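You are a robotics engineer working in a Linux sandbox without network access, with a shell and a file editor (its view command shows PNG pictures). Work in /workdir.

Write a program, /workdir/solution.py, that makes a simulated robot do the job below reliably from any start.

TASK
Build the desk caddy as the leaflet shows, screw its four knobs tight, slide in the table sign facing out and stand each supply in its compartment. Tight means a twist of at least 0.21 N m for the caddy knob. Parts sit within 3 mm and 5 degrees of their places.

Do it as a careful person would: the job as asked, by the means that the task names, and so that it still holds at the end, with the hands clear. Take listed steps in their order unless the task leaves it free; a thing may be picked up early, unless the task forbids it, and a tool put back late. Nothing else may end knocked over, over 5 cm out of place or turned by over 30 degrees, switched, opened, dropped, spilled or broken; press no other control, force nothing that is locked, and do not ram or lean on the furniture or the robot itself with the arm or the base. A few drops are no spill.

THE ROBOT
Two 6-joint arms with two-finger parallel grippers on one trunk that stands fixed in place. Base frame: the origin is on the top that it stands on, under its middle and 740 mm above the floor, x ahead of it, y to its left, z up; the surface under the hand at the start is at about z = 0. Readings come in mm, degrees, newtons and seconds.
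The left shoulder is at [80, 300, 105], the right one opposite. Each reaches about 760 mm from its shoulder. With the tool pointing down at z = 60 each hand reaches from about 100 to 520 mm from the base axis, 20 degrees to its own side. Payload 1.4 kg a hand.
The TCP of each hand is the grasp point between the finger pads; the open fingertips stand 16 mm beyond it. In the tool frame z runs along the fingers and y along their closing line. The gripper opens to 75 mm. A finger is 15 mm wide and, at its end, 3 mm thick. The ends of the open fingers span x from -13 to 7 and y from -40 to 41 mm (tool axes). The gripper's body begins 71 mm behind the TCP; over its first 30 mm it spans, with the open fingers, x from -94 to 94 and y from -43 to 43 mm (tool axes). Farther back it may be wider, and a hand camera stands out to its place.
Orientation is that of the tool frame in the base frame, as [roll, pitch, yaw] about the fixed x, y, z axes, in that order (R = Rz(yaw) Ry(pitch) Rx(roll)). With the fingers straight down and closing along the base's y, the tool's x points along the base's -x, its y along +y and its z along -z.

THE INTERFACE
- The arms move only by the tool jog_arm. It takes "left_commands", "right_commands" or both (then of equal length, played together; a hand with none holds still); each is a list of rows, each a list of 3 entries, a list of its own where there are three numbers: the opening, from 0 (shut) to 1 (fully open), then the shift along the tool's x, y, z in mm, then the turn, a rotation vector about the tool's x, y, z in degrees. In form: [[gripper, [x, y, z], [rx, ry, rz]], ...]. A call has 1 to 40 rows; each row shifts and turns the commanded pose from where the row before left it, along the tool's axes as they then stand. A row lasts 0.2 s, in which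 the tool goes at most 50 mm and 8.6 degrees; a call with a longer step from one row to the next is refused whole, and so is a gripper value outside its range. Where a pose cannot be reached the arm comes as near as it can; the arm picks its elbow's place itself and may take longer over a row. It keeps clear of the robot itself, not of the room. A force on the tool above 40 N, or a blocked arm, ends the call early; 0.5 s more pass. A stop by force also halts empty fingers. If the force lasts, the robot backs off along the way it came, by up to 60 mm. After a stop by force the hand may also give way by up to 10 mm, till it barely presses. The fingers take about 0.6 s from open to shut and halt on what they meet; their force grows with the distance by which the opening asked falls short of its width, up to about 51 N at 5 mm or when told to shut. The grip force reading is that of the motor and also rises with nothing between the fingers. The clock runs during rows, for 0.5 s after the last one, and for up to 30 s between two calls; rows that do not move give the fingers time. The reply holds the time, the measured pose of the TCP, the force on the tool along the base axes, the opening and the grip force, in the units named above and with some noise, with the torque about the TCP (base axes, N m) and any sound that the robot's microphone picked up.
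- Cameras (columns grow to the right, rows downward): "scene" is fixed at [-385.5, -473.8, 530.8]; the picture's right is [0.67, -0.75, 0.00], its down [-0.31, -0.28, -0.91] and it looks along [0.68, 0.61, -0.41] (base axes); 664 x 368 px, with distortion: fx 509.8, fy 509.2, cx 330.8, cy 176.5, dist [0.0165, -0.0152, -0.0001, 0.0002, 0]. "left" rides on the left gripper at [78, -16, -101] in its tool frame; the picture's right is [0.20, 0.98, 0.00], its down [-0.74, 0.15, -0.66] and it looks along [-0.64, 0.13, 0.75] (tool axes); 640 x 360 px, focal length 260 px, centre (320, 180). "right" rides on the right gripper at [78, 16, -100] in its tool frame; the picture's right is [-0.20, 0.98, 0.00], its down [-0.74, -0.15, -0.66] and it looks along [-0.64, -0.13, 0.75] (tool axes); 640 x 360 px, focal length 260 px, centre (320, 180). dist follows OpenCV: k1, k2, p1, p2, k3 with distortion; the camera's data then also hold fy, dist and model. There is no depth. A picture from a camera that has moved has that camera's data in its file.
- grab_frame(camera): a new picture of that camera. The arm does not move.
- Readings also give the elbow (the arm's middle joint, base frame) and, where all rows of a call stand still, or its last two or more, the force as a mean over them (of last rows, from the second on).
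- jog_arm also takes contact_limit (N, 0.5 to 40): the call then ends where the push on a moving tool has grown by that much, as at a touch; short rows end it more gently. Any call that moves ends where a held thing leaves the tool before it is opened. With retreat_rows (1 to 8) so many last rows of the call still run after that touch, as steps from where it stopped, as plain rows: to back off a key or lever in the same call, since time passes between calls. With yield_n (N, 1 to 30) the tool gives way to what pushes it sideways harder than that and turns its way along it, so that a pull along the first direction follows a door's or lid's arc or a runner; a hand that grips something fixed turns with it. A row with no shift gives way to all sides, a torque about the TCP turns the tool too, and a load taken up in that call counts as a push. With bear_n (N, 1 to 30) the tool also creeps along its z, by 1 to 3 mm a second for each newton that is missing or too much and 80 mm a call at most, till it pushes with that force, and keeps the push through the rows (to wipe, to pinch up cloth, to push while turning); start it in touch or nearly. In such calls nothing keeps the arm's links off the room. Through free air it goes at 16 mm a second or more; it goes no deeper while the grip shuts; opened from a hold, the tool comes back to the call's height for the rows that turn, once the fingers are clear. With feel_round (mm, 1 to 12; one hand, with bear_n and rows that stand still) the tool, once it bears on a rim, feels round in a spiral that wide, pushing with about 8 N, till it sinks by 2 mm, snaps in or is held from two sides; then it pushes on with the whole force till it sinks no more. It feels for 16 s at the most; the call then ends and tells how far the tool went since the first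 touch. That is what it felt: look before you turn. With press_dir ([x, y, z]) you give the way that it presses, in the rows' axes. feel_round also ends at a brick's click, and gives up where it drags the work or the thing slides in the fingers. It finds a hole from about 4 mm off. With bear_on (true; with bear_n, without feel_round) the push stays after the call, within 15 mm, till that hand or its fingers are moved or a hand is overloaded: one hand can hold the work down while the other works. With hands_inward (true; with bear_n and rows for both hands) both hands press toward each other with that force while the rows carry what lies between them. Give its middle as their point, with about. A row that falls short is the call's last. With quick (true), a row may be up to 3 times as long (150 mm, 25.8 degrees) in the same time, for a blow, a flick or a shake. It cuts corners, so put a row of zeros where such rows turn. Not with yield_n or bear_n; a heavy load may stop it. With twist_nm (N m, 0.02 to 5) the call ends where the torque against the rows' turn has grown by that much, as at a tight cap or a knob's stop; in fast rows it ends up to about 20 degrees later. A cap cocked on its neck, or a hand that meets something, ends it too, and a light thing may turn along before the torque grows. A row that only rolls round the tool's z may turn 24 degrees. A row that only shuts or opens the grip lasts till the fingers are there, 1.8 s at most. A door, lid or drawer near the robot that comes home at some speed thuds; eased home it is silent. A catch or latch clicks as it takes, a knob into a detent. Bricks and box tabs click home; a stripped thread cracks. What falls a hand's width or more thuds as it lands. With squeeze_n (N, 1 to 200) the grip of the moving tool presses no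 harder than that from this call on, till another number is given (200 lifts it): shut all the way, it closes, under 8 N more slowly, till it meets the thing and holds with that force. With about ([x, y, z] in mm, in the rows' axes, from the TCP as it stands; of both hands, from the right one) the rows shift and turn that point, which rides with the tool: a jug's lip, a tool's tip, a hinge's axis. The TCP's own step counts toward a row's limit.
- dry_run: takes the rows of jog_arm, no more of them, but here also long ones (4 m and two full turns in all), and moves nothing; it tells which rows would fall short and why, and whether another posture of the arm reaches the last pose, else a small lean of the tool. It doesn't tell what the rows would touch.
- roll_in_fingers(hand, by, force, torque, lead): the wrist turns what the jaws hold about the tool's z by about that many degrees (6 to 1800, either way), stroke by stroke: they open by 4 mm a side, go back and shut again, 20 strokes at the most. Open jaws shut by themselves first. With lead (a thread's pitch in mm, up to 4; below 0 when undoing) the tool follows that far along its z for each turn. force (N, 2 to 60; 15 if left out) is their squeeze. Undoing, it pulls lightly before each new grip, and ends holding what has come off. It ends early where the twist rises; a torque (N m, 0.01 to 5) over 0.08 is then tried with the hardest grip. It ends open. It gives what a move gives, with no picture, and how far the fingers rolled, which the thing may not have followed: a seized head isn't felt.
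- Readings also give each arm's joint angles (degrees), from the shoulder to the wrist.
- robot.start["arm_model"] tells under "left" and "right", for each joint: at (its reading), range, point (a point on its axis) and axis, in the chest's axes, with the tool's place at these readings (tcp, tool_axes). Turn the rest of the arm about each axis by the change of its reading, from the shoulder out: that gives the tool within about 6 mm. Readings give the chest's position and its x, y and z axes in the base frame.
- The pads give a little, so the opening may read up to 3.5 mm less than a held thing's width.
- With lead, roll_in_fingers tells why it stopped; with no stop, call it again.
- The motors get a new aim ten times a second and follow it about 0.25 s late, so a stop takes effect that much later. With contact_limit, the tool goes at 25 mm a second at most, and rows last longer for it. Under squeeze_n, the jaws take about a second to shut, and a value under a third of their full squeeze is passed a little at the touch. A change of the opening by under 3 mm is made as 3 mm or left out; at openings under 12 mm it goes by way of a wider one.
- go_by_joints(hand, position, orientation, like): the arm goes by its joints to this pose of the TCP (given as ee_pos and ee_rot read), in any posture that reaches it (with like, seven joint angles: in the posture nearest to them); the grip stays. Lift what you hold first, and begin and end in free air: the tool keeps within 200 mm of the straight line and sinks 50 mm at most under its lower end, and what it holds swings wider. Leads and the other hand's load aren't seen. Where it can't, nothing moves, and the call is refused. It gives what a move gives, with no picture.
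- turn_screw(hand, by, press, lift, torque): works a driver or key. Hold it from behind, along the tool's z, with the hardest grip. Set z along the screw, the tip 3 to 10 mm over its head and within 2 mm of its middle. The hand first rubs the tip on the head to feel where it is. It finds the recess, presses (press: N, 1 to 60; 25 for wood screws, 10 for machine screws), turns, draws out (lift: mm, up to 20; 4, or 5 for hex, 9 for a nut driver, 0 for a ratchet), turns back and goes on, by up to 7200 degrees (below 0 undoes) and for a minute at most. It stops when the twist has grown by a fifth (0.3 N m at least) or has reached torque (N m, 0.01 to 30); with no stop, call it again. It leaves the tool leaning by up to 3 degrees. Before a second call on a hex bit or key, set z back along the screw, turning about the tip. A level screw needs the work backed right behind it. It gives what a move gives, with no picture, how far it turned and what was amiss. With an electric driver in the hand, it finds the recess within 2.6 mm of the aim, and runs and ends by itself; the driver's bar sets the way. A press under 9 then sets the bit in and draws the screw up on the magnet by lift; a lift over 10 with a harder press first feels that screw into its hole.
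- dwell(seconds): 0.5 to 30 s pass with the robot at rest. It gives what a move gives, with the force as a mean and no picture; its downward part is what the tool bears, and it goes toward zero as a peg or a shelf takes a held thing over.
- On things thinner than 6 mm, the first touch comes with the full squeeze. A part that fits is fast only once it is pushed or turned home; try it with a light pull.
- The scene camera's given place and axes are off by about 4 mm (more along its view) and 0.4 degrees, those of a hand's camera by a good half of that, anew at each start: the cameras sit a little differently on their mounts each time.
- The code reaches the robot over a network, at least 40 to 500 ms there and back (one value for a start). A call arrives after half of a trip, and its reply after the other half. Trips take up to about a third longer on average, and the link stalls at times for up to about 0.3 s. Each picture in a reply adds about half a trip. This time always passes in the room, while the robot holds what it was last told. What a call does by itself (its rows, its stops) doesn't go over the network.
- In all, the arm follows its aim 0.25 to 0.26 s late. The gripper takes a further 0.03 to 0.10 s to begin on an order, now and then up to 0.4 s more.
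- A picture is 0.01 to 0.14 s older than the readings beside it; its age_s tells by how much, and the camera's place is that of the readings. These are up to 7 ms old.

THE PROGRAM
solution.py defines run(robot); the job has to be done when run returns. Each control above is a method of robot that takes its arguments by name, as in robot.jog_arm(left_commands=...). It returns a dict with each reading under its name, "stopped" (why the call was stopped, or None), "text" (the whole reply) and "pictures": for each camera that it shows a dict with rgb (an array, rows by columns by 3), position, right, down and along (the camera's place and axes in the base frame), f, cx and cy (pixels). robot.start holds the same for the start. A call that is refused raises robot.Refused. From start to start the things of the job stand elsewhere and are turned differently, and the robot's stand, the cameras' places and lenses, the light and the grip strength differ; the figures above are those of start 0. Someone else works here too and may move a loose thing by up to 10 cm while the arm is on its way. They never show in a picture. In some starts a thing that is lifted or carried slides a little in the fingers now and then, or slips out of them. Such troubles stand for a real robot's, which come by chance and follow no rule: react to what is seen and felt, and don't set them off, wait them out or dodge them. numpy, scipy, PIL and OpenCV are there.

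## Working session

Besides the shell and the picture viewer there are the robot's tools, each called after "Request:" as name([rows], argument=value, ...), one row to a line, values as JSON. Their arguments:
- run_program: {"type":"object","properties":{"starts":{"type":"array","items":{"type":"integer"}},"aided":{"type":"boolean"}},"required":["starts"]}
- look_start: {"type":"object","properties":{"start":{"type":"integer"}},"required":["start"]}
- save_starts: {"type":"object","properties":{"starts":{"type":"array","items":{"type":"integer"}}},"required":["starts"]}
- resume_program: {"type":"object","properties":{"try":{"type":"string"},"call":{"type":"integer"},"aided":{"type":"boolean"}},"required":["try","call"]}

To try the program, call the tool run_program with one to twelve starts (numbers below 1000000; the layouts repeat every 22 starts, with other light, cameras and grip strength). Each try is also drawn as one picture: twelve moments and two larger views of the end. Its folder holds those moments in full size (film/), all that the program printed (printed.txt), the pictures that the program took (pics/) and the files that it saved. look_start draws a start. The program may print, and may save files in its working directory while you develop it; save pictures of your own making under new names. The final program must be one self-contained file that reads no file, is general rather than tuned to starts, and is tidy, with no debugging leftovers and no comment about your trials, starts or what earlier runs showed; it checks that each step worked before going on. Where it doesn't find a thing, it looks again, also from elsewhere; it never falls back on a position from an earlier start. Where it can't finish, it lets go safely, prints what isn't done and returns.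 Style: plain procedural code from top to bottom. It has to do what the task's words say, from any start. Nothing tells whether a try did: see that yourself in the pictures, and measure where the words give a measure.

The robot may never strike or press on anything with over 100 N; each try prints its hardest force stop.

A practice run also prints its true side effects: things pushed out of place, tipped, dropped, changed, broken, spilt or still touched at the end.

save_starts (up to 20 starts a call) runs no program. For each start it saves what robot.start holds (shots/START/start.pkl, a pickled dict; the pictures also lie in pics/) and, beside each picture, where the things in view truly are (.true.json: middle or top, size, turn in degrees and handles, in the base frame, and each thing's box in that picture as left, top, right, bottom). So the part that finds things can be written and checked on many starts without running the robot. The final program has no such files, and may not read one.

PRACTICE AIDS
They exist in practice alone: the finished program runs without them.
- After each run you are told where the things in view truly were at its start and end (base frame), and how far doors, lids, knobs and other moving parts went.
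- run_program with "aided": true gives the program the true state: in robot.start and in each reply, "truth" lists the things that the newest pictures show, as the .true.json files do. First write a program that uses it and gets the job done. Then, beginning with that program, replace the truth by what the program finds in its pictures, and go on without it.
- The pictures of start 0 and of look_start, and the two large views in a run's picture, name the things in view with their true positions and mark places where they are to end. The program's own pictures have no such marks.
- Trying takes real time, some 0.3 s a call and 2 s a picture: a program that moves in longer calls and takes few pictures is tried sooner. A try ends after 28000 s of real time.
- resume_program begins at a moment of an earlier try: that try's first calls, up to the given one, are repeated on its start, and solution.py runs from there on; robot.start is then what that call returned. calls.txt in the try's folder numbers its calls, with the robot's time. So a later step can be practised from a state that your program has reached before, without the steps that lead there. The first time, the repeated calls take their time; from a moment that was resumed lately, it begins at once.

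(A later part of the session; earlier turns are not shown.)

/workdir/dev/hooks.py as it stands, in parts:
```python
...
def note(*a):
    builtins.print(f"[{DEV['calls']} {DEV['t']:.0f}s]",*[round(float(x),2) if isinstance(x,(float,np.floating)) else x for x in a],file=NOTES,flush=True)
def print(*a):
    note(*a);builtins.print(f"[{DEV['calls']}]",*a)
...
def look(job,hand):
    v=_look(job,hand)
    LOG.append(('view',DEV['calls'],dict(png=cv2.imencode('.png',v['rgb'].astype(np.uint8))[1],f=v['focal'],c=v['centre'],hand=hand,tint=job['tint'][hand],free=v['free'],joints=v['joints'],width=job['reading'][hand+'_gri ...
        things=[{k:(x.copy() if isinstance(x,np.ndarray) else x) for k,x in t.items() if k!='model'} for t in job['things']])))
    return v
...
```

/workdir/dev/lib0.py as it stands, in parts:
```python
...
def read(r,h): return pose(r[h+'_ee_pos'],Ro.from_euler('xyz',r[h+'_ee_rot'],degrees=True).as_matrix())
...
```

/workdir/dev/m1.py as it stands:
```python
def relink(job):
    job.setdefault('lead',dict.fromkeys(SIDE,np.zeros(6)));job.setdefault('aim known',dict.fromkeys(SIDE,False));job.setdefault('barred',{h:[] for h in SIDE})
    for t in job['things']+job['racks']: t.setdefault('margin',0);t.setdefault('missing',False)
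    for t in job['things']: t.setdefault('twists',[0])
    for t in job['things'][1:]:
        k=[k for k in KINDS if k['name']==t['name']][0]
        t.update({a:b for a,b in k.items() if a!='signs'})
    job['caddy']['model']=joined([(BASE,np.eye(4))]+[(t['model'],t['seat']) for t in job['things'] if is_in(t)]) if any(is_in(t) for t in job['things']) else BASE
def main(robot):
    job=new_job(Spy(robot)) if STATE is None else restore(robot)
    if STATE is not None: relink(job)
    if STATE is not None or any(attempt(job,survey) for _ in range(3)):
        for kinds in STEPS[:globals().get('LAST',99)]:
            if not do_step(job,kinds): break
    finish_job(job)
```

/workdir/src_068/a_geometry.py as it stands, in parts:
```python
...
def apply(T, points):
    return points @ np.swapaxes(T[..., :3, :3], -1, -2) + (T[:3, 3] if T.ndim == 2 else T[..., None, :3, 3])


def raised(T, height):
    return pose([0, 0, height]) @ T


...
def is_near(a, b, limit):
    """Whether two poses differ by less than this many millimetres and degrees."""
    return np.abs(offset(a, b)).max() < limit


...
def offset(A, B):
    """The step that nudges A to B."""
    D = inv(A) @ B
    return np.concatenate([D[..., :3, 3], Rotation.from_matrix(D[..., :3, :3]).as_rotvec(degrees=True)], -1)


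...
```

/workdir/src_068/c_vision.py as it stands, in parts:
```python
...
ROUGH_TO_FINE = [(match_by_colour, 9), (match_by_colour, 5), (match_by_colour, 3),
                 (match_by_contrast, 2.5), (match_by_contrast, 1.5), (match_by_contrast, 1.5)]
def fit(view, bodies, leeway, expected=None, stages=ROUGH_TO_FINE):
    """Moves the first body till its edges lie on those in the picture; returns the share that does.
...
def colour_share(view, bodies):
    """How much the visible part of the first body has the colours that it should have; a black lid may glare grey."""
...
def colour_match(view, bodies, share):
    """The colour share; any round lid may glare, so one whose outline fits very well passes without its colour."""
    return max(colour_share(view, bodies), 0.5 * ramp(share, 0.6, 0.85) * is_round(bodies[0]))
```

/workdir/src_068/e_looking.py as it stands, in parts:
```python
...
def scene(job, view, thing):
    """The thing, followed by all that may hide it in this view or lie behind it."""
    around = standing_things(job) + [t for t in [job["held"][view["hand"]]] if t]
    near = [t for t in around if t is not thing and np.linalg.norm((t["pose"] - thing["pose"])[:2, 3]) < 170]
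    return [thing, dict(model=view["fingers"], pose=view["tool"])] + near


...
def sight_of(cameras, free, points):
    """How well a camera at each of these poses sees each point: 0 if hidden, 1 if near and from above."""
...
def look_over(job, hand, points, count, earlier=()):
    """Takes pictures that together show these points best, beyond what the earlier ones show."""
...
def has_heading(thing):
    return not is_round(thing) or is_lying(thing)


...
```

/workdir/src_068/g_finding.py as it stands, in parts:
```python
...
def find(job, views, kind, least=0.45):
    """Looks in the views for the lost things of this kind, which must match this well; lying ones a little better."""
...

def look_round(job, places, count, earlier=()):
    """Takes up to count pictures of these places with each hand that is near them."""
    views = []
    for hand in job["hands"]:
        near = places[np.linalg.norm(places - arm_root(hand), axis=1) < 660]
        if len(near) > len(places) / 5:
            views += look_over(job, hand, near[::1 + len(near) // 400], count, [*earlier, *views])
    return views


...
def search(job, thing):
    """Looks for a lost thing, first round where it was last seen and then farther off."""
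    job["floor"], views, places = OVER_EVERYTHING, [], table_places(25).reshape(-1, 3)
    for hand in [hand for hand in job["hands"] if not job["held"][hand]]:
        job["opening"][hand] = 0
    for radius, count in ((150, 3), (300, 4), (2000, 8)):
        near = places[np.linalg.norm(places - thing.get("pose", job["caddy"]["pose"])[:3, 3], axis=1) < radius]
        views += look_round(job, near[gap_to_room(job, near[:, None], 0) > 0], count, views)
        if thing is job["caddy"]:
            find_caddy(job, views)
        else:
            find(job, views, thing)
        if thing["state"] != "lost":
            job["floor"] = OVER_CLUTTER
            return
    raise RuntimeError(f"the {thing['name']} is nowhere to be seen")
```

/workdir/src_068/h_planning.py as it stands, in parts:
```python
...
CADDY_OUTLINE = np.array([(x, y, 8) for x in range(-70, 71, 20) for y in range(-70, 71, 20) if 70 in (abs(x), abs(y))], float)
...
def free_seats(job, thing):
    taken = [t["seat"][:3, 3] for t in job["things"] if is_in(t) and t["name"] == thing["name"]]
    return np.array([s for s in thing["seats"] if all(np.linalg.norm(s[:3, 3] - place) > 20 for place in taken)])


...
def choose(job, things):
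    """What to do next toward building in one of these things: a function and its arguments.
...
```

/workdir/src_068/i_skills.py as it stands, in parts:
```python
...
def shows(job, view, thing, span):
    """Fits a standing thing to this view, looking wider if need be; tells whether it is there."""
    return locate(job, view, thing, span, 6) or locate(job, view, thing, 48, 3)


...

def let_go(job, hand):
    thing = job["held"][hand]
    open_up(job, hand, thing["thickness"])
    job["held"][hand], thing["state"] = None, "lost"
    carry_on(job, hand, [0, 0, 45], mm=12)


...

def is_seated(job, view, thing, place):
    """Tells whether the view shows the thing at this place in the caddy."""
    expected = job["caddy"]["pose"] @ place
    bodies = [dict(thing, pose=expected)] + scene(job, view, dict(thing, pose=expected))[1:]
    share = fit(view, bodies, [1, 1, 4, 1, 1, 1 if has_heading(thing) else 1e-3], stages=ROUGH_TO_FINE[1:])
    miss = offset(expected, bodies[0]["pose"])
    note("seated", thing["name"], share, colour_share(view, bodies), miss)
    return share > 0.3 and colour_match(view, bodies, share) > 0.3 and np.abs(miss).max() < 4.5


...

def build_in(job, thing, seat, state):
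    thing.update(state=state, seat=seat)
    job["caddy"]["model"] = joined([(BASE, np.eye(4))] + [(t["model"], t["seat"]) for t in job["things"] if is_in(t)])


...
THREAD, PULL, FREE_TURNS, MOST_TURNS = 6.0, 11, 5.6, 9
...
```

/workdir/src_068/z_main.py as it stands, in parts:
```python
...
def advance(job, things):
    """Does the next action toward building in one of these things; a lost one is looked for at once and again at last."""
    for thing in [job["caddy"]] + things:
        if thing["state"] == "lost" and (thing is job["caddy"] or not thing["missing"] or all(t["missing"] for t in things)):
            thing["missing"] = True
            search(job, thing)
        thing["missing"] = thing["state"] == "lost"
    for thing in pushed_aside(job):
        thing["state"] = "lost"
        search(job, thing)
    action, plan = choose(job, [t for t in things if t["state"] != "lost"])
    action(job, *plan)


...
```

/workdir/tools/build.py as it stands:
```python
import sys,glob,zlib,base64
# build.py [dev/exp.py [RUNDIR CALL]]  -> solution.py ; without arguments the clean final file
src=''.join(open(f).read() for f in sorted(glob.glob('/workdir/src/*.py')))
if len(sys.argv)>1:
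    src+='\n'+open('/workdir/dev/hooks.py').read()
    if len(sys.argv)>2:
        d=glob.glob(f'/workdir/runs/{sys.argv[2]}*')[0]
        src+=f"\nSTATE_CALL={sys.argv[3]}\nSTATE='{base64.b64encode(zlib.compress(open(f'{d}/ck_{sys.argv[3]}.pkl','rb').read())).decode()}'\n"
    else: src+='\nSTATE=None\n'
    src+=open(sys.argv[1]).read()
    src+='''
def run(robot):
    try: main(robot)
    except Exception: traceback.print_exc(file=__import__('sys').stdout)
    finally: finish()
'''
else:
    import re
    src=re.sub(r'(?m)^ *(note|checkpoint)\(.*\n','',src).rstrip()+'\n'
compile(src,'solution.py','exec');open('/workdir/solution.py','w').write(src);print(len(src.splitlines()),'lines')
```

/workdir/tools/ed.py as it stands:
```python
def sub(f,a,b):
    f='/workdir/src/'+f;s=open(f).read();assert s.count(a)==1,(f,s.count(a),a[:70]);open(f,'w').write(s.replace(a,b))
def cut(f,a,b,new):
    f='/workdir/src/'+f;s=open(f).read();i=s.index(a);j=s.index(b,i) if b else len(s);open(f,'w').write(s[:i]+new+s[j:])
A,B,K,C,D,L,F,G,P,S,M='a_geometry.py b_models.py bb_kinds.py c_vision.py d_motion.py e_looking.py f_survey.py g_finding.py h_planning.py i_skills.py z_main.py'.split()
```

```bash
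cd /workdir; cat > /tmp/e.py <<'EOF'
exec(open('/workdir/tools/ed.py').read())
cut(S,'def is_seated(','def build_in(','''def seat_match(job, view, thing):
    """How well the view shows the thing in its seat, 0 if it is not there; in the caddy's shade a clear outline does without colour."""
    if not shows(job, view, job["caddy"], 12):
        return 0
    expected = job["caddy"]["pose"] @ raised(thing["seat"], THREAD * bool(thing["swing"]))
    bodies = [dict(thing, pose=expected)] + scene(job, view, dict(thing, pose=expected))[1:]
    share = fit(view, bodies, [1, 1, 4, 1, 1, 1 if has_heading(thing) else 1e-3], stages=ROUGH_TO_FINE[1:])
    miss = offset(expected, bodies[0]["pose"])
    note("seated", thing["name"], share, colour_share(view, bodies), miss)
    return share * (np.abs(miss).max() < 4.5 and (share > 0.78 or colour_match(view, bodies, share) > 0.3))


def check_seated(job, hand, thing):
    """Looks whether the thing that was let go sits in its seat, also from other sides."""
    views = [look(job, hand)]
    while seat_match(job, views[-1], thing) <= 0.3:
        if len(views) == 4:
            raise RuntimeError(f"the {thing['name']} does not sit in its seat")
        views += look_over(job, hand, apply(job["caddy"]["pose"], CADDY_OUTLINE), 1, views[-1:]) or views[-1:]


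''')
sub(S,'''    let_go(job, hand)
    check_seated(job, hand, thing, raised(seat, THREAD * threaded))
''','''    let_go(job, hand)
    thing["seat"] = seat
    check_seated(job, hand, thing)
''')
sub(G,'''def look_round(''','''def find_in_seat(job, views, thing):
    """Looks whether a lost thing that was let go in a seat is there after all; two views must show it clearly."""
    seat = thing.get("seat")
    if thing["state"] == "lost" and seat is not None and any(is_near(seat, free, 1) for free in free_seats(job, thing)):
        marks = apply(job["caddy"]["pose"] @ seat, thing["marks"])
        near = [view for view in views if sight_of(view["camera"], view["free"], marks).mean() > 0.3]
        if sum(seat_match(job, view, thing) > 0.5 for view in near) > 1:
            build_in(job, thing, seat, "started" if thing["swing"] else "built")


def look_round(''')
sub(G,'''            find(job, views, thing)
        if thing["state"]''','''            find(job, views, thing)
            find_in_seat(job, views, thing)
        if thing["state"]''')
sub(M,'''    action, plan = choose(job, [t for t in things if t["state"] != "lost"])
    action(job, *plan)
''','''    if all(t["state"] != "built" for t in things):
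        action, plan = choose(job, [t for t in things if t["state"] != "lost"])
        action(job, *plan)
''')
EOF
python3 /tmp/e.py; diff -r src src_068 | head -120; grep -n "def is_near" -A4 src/*.py; grep -n "checkpoint\|^\[.*before\|over the seat" runs/067_start559/notes.txt | head -30; cat dev/hooks.py | head -70
```

```text
diff -r src/g_finding.py src_068/g_finding.py
153,162d152
< def find_in_seat(job, views, thing):
<     """Looks whether a lost thing that was let go in a seat is there after all; two views must show it clearly."""
<     seat = thing.get("seat")
<     if thing["state"] == "lost" and seat is not None and any(is_near(seat, free, 1) for free in free_seats(job, thing)):
<         marks = apply(job["caddy"]["pose"] @ seat, thing["marks"])
<         near = [view for view in views if sight_of(view["camera"], view["free"], marks).mean() > 0.3]
<         if sum(seat_match(job, view, thing) > 0.5 for view in near) > 1:
<             build_in(job, thing, seat, "started" if thing["swing"] else "built")
< 
< 
200d189
<             find_in_seat(job, views, thing)
diff -r src/i_skills.py src_068/i_skills.py
272,276c272,274
< def seat_match(job, view, thing):
<     """How well the view shows the thing in its seat, 0 if it is not there; in the caddy's shade a clear outline does without colour."""
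<     if not shows(job, view, job["caddy"], 12):
<         return 0
<     expected = job["caddy"]["pose"] @ raised(thing["seat"], THREAD * bool(thing["swing"]))
---
> def is_seated(job, view, thing, place):
>     """Tells whether the view shows the thing at this place in the caddy."""
>     expected = job["caddy"]["pose"] @ place
281c279
<     return share * (np.abs(miss).max() < 4.5 and (share > 0.78 or colour_match(view, bodies, share) > 0.3))
---
>     return share > 0.3 and colour_match(view, bodies, share) > 0.3 and np.abs(miss).max() < 4.5
284,290c282,289
< def check_seated(job, hand, thing):
<     """Looks whether the thing that was let go sits in its seat, also from other sides."""
<     views = [look(job, hand)]
<     while seat_match(job, views[-1], thing) <= 0.3:
<         if len(views) == 4:
<             raise RuntimeError(f"the {thing['name']} does not sit in its seat")
<         views += look_over(job, hand, apply(job["caddy"]["pose"], CADDY_OUTLINE), 1, views[-1:]) or views[-1:]
---
> def check_seated(job, hand, thing, place):
>     """Looks whether the thing that was let go sits at this place in the caddy, also from other sides."""
>     view = look(job, hand)
>     for _ in range(3):
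>         if shows(job, view, job["caddy"], 12) and is_seated(job, view, thing, place):
>             return
>         view, = look_over(job, hand, apply(job["caddy"]["pose"], CADDY_OUTLINE), 1, [view]) or [view]
>     raise RuntimeError(f"the {thing['name']} does not sit in its seat")
315,316c314
<     thing["seat"] = seat
<     check_seated(job, hand, thing)
---
>     check_seated(job, hand, thing, raised(seat, THREAD * threaded))
diff -r src/z_main.py src_068/z_main.py
59,61c59,60
<     if all(t["state"] != "built" for t in things):
<         action, plan = choose(job, [t for t in things if t["state"] != "lost"])
<         action(job, *plan)
---
>     action, plan = choose(job, [t for t in things if t["state"] != "lost"])
>     action(job, *plan)
src/a_geometry.py:73:def is_near(a, b, limit):
src/a_geometry.py-74-    """Whether two poses differ by less than this many millimetres and degrees."""
src/a_geometry.py-75-    return np.abs(offset(a, b)).max() < limit
src/a_geometry.py-76-
src/a_geometry.py-77-
868:[145 259s] CHECKPOINT before post
886:[162 313s] CHECKPOINT over the seat post
906:[180 340s] CHECKPOINT before post
924:[195 359s] CHECKPOINT over the seat post
944:[213 387s] CHECKPOINT before post
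966:[230 410s] CHECKPOINT over the seat post
996:[254 448s] CHECKPOINT before post
1023:[269 480s] CHECKPOINT before post
1047:[285 507s] CHECKPOINT before post
1058:[298 530s] CHECKPOINT before post
1063:[302 538s] CHECKPOINT before post
1081:[317 562s] CHECKPOINT over the seat post
1105:[337 594s] CHECKPOINT before red wall
1123:[352 615s] CHECKPOINT over the seat red wall
1143:[370 645s] CHECKPOINT before yellow wall
1165:[387 670s] CHECKPOINT over the seat green wall
1189:[407 703s] CHECKPOINT before yellow wall
1211:[429 740s] CHECKPOINT before yellow wall
1237:[448 766s] CHECKPOINT over the seat blue wall
1257:[466 796s] CHECKPOINT before yellow wall
1262:[470 804s] CHECKPOINT before yellow wall
1281:[490 833s] CHECKPOINT before yellow wall
1306:[510 861s] CHECKPOINT over the seat yellow wall
1330:[530 894s] CHECKPOINT before lower divider
1348:[547 918s] CHECKPOINT over the seat lower divider
1368:[565 948s] CHECKPOINT before upper divider
1386:[582 972s] CHECKPOINT over the seat upper divider
1406:[600 1001s] CHECKPOINT before knob
1421:[615 1021s] CHECKPOINT over the seat knob
1437:[630 1047s] CHECKPOINT before knob
# ---- dev hooks
import pickle,time,base64,zlib,traceback
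np.set_printoptions(precision=2,suppress=True,linewidth=190)
LOG=[];DEV=dict(calls=0,t0=time.time(),t=0,ck=[])
import builtins
NOTES=open('notes.txt','w')
def note(*a):
    builtins.print(f"[{DEV['calls']} {DEV['t']:.0f}s]",*[round(float(x),2) if isinstance(x,(float,np.floating)) else x for x in a],file=NOTES,flush=True)
def print(*a):
    note(*a);builtins.print(f"[{DEV['calls']}]",*a)
def strip(job): return {k:v for k,v in job.items() if k not in('robot','views')}
def checkpoint(job,name):
    j=strip(job);j['reading']={k:v for k,v in j['reading'].items() if k!='pictures'}
    pickle.dump(j,open(f"ck_{DEV['calls']}.pkl",'wb'));note('CHECKPOINT',name)
class Spy:
    Refused=None
    def __init__(s,robot): s.r=robot;s.start=robot.start;s.Refused=robot.Refused;LOG.append(('start',robot.start))
    def __getattr__(s,n):
        f=getattr(s.r,n)
        def g(**k):
            DEV['calls']+=1;r=f(**k);DEV['t']=r.get('t',DEV['t'])
            if r.get('truth') is not None: DEV['truth']=r['truth']
            if r.get('stopped'): note('STOPPED',n,r['stopped'][:150])
            LOG.append(('call',DEV['calls'],n,k,{a:b for a,b in r.items() if a!='pictures'}))
            return r
        return g
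_look=look
def look(job,hand):
    v=_look(job,hand)
    LOG.append(('view',DEV['calls'],dict(png=cv2.imencode('.png',v['rgb'].astype(np.uint8))[1],f=v['focal'],c=v['centre'],hand=hand,tint=job['tint'][hand],free=v['free'],joints=v['joints'],width=job['reading'][hand+'_gripper_width'],tool=v['tool'],camera=v['camera'],
        things=[{k:(x.copy() if isinstance(x,np.ndarray) else x) for k,x in t.items() if k!='model'} for t in job['things']])))
    return v
_drive=drive
def drive(job,hand,path,rest=1,**o):
    a=job['aim'][hand].copy();q0=motor_joints(job,hand);r=_drive(job,hand,path,rest,**o)
    LOG.append(('drive',DEV['calls'],hand,a,np.array(path),q0,motor_joints(job,hand),o,r));return r
def truth(name): return [(t['centre'],t.get('yaw'),t.get('tilt')) for t in DEV.get('truth',[]) if name in t['name']]
def finish():
    pickle.dump(LOG,open('log.pkl','wb'));note('real time',time.time()-DEV['t0'])
def restore(robot):
    job=pickle.loads(zlib.decompress(base64.b64decode(STATE)));job['robot']=Spy(robot);job['views']=[];DEV['calls']=STATE_CALL;return job
```

```bash
cd /workdir; { cat dev/m1.py; cat <<'EOF'

LAST=5
_n=[0]
class Enough(Exception): pass
_cs=check_seated
def check_seated(job,hand,thing):
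    _n[0]+=1
    _cs(job,hand,thing)
    raise RuntimeError('forced: pretend the seat check failed')
_t=tighten
def tighten(job,*a):
    print([(t['name'],t['state']) for t in job['things']]);raise Enough()
EOF
} > dev/m9.py; python3 tools/build.py dev/m9.py 067_start559 530
```

```text
2614 lines
```

Request:
resume_program(try="067_start559", call=530)

```text
start 559: the program ran to its end; ended at 1101 s after 133 calls; force stops 0; side effects: none; picture: runs/069_start559/film.png
truly, at the start (base frame, mm): caddy base middle [197.0, 501.0, 40.0], turned 159.0 degrees; corner post middle [148.0, 627.0, 33.0], turned -105.0 degrees; corner post middle [461.0, 867.0, 33.0], turned -51.0 degrees; corner post middle [351.0, 494.0, 33.0], turned -29.0 degrees; corner post middle [40.0, 663.0, 33.0], turned -142.0 degrees; red caddy wall middle [203.0, 705.0, 36.0], turned -90.0 degrees; yellow caddy wall middle [294.0, 705.0, 36.0], turned -90.0 degrees; green caddy wall middle [338.0, 705.0, 36.0], turned -90.0 degrees; blue caddy wall middle [250.0, 705.0, 36.0], turned -90.0 degrees; lower divider middle [255.0, 345.0, 35.0], turned -90.0 degrees; upper divider middle [295.0, 345.0, 35.0], turned -90.0 degrees; table sign middle [190.0, 345.0, 30.0], turned -90.0 degrees; crayon tube middle [280.0, 151.0, 51.0], turned 113.0 degrees; glue stick middle [404.0, 523.0, 55.0], turned -158.0 degrees; glue bottle middle [388.0, 390.0, 65.0], turned 144.0 degrees; pencil tube middle [101.0, 101.0, 56.0], turned -159.0 degrees
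truly, at the end (base frame, mm): caddy base middle [199.0, 498.0, 40.0], turned 173.0 degrees; corner post middle [152.0, 558.0, 40.0], turned -97.0 degrees; corner post middle [246.0, 437.0, 40.0], turned 83.0 degrees; corner post middle [139.0, 450.0, 40.0], turned -7.0 degrees; corner post middle [259.0, 545.0, 40.0], turned 173.0 degrees; red caddy wall middle [205.0, 552.0, 41.0], turned 173.0 degrees; yellow caddy wall middle [147.0, 504.0, 41.0], turned -97.0 degrees; green caddy wall middle [192.0, 446.0, 41.0], turned -7.0 degrees; blue caddy wall middle [251.0, 491.0, 41.0], turned 83.0 degrees; lower divider middle [198.0, 497.0, 40.0], turned 173.0 degrees; upper divider middle [199.0, 497.0, 40.0], turned -97.0 degrees; table sign middle [190.0, 345.0, 30.0], turned -90.0 degrees; crayon tube middle [280.0, 151.0, 51.0], turned 113.0 degrees; glue stick middle [404.0, 523.0, 55.0], turned -158.0 degrees; glue bottle middle [388.0, 390.0, 65.0], turned 144.0 degrees; pencil tube middle [101.0, 101.0, 56.0], turned -159.0 degrees
[565] Trouble: forced: pretend the seat check failed
[610] Trouble: forced: pretend the seat check failed
[653] Trouble: forced: pretend the seat check failed
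[663] [('caddy', 'loose'), ('glue bottle', 'loose'), ('crayon tube', 'loose'), ('glue stick', 'loose'), ('pencil tube', 'loose'), ('red wall', 'built'), ('yellow wall', 'built'), ('green wall', 'built'), ('blue wall', 'built'), ('upper divider', 'built'), ('lower divider', 'built'), ('table sign', 'loose'), ('post', 'built'), ('post', 'built'), ('post', 'built'), ('post', 'built'), ('knob', 'started'), ('knob', 'loose'), ('knob', 'loose'), ('knob', 'loose')]
Traceback (most recent call last):
  File "solution.py", line 2612, in run
    try: main(robot)
         ~~~~^^^^^^^
  File "solution.py", line 2596, in main
    if not do_step(job,kinds): break
           ~~~~~~~^^^^^^^^^^^
  File "solution.py", line 2509, in do_step
    if not left or not build_one(job, left):
                       ~~~~~~~~~^^^^^^^^^^^
  File "solution.py", line 2496, in build_one
    job["troubles"] += not attempt(job, advance, things)
                           ~~~~~~~^^^^^^^^^^^^^^^^^^^^^^
  File "solution.py", line 2448, in attempt
    action(job, *arguments)
    ~~~~~~^^^^^^^^^^^^^^^^^
  File "solution.py", line 2487, in advance
    action(job, *plan)
    ~~~~~~^^^^^^^^^^^^
  File "solution.py", line 2609, in tighten
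    print([(t['name'],t['state']) for t in job['things']]);raise Enough()
                                                           ^^^^^^^^^^^^^^
<run_path>.Enough
```

```bash
cd /workdir; grep -E "seated|Trouble|found|CHECK|confirm" runs/069_start559/notes.txt | cut -c1-170; python3 tools/build.py; cp solution.py final_070.py; rm -rf src_070; cp -r src src_070; awk 'length>140' solution.py | wc -l; python3 -m pyflakes solution.py 2>&1 | head; python3 - <<'EOF'
import ast,re,collections
s=open('/workdir/solution.py').read();t=ast.parse(s)
names=[n.name for n in t.body if isinstance(n,ast.FunctionDef)]
for n in t.body:
    if isinstance(n,ast.Assign):
        names+=[x.id for tg in n.targets for x in ast.walk(tg) if isinstance(x,ast.Name)]
print('unused',[n for n in names if len(re.findall(r'\b'+n+r'\b',s))<2])
import builtins
defined=set(names)|set(dir(builtins))|{x.id for x in ast.walk(t) if isinstance(x,ast.Name) and isinstance(x.ctx,ast.Store)}|{a.arg for a in ast.walk(t) if isinstance(a,ast.arg)}|{(a.asname or a.name) for a in ast.walk(t) if isinstance(a,ast.alias)}|{f.name for f in ast.walk(t) if isinstance(f,ast.FunctionDef)}
print('undefined',{x.id for x in ast.walk(t) if isinstance(x,ast.Name)}-defined)
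print(re.findall(r'.*(?:is_seated|open\(|note\(|checkpoint|truth).*',s))
EOF
```

```text
[530 0s] CHECKPOINT before lower divider
[547 918s] CHECKPOINT over the seat lower divider
[565 948s] seated lower divider 1.0 0.58 [-0.08  0.33 -0.96 -0.34 -0.02  0.31]
[565 948s] Trouble: forced: pretend the seat check failed
[566 951s] CHECKPOINT before lower divider
[575 965s] confirm lower divider [200. 356.] [0 0]
[575 965s] confirm lower divider [284. 410.] [0]
[575 965s] confirm lower divider [200. 314.] [0 0]
[575 965s] confirm lower divider [260. 290.] [0]
[575 965s] confirm lower divider [332. 680.] [0 0]
[575 965s] confirm lower divider [254. 110.] []
[575 965s] seated lower divider 0.99 0.24 [-0.85  0.3   0.03 -0.12 -0.01  0.28]
[575 965s] seated lower divider 0.98 0.85 [-0.22  0.53 -0.2  -0.06 -0.34  0.01]
[575 965s] seated lower divider 0.99 0.5 [-0.97  0.53  0.18  0.28  0.12  0.32]
[575 965s] CHECKPOINT before upper divider
[592 989s] CHECKPOINT over the seat upper divider
[610 1019s] seated upper divider 0.98 0.69 [ 0.22 -0.3   0.52 -0.2   0.09  0.62]
[610 1019s] Trouble: forced: pretend the seat check failed
[611 1022s] CHECKPOINT before upper divider
[620 1032s] seated upper divider 1.0 0.62 [ 0.18 -0.23 -0.14 -0.22  0.09  0.44]
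[620 1032s] seated upper divider 0.94 0.71 [ 0.11 -0.15 -0.38 -0.02  0.2   0.34]
[620 1032s] seated upper divider 0.97 0.68 [ 0.02 -0.1  -0.17  0.13  0.17  0.24]
[620 1032s] CHECKPOINT before knob
[638 1059s] CHECKPOINT over the seat knob
[653 1086s] seated knob 0.96 0.9 [-0.12 -0.14  0.09 -0.81  0.88 -0.  ]
[653 1086s] Trouble: forced: pretend the seat check failed
[654 1088s] CHECKPOINT before knob
[663 1100s] confirm knob [ 44. 392.] []
[663 1100s] confirm knob [626. 956.] [0 0]
[663 1100s] confirm knob [650. 992.] [0 0]
[663 1100s] confirm knob [ 81.1 386. ] [0.18]
[663 1100s] confirm knob [261.94 417.01] [0.   0.   0.41]
[663 1100s] seated knob 0.94 0.71 [-0.14  0.14 -1.45  1.13 -0.07  0.  ]
[663 1100s] seated knob 0.83 0.9 [-0.1   0.09  0.74 -0.16 -0.19 -0.  ]
[663 1100s] seated knob 0.84 0.88 [-0.08 -0.67  0.46  0.99 -0.3  -0.  ]
2511 lines
0
python3.13: No module named pyflakes
unused ['run']
undefined set()
[]
```

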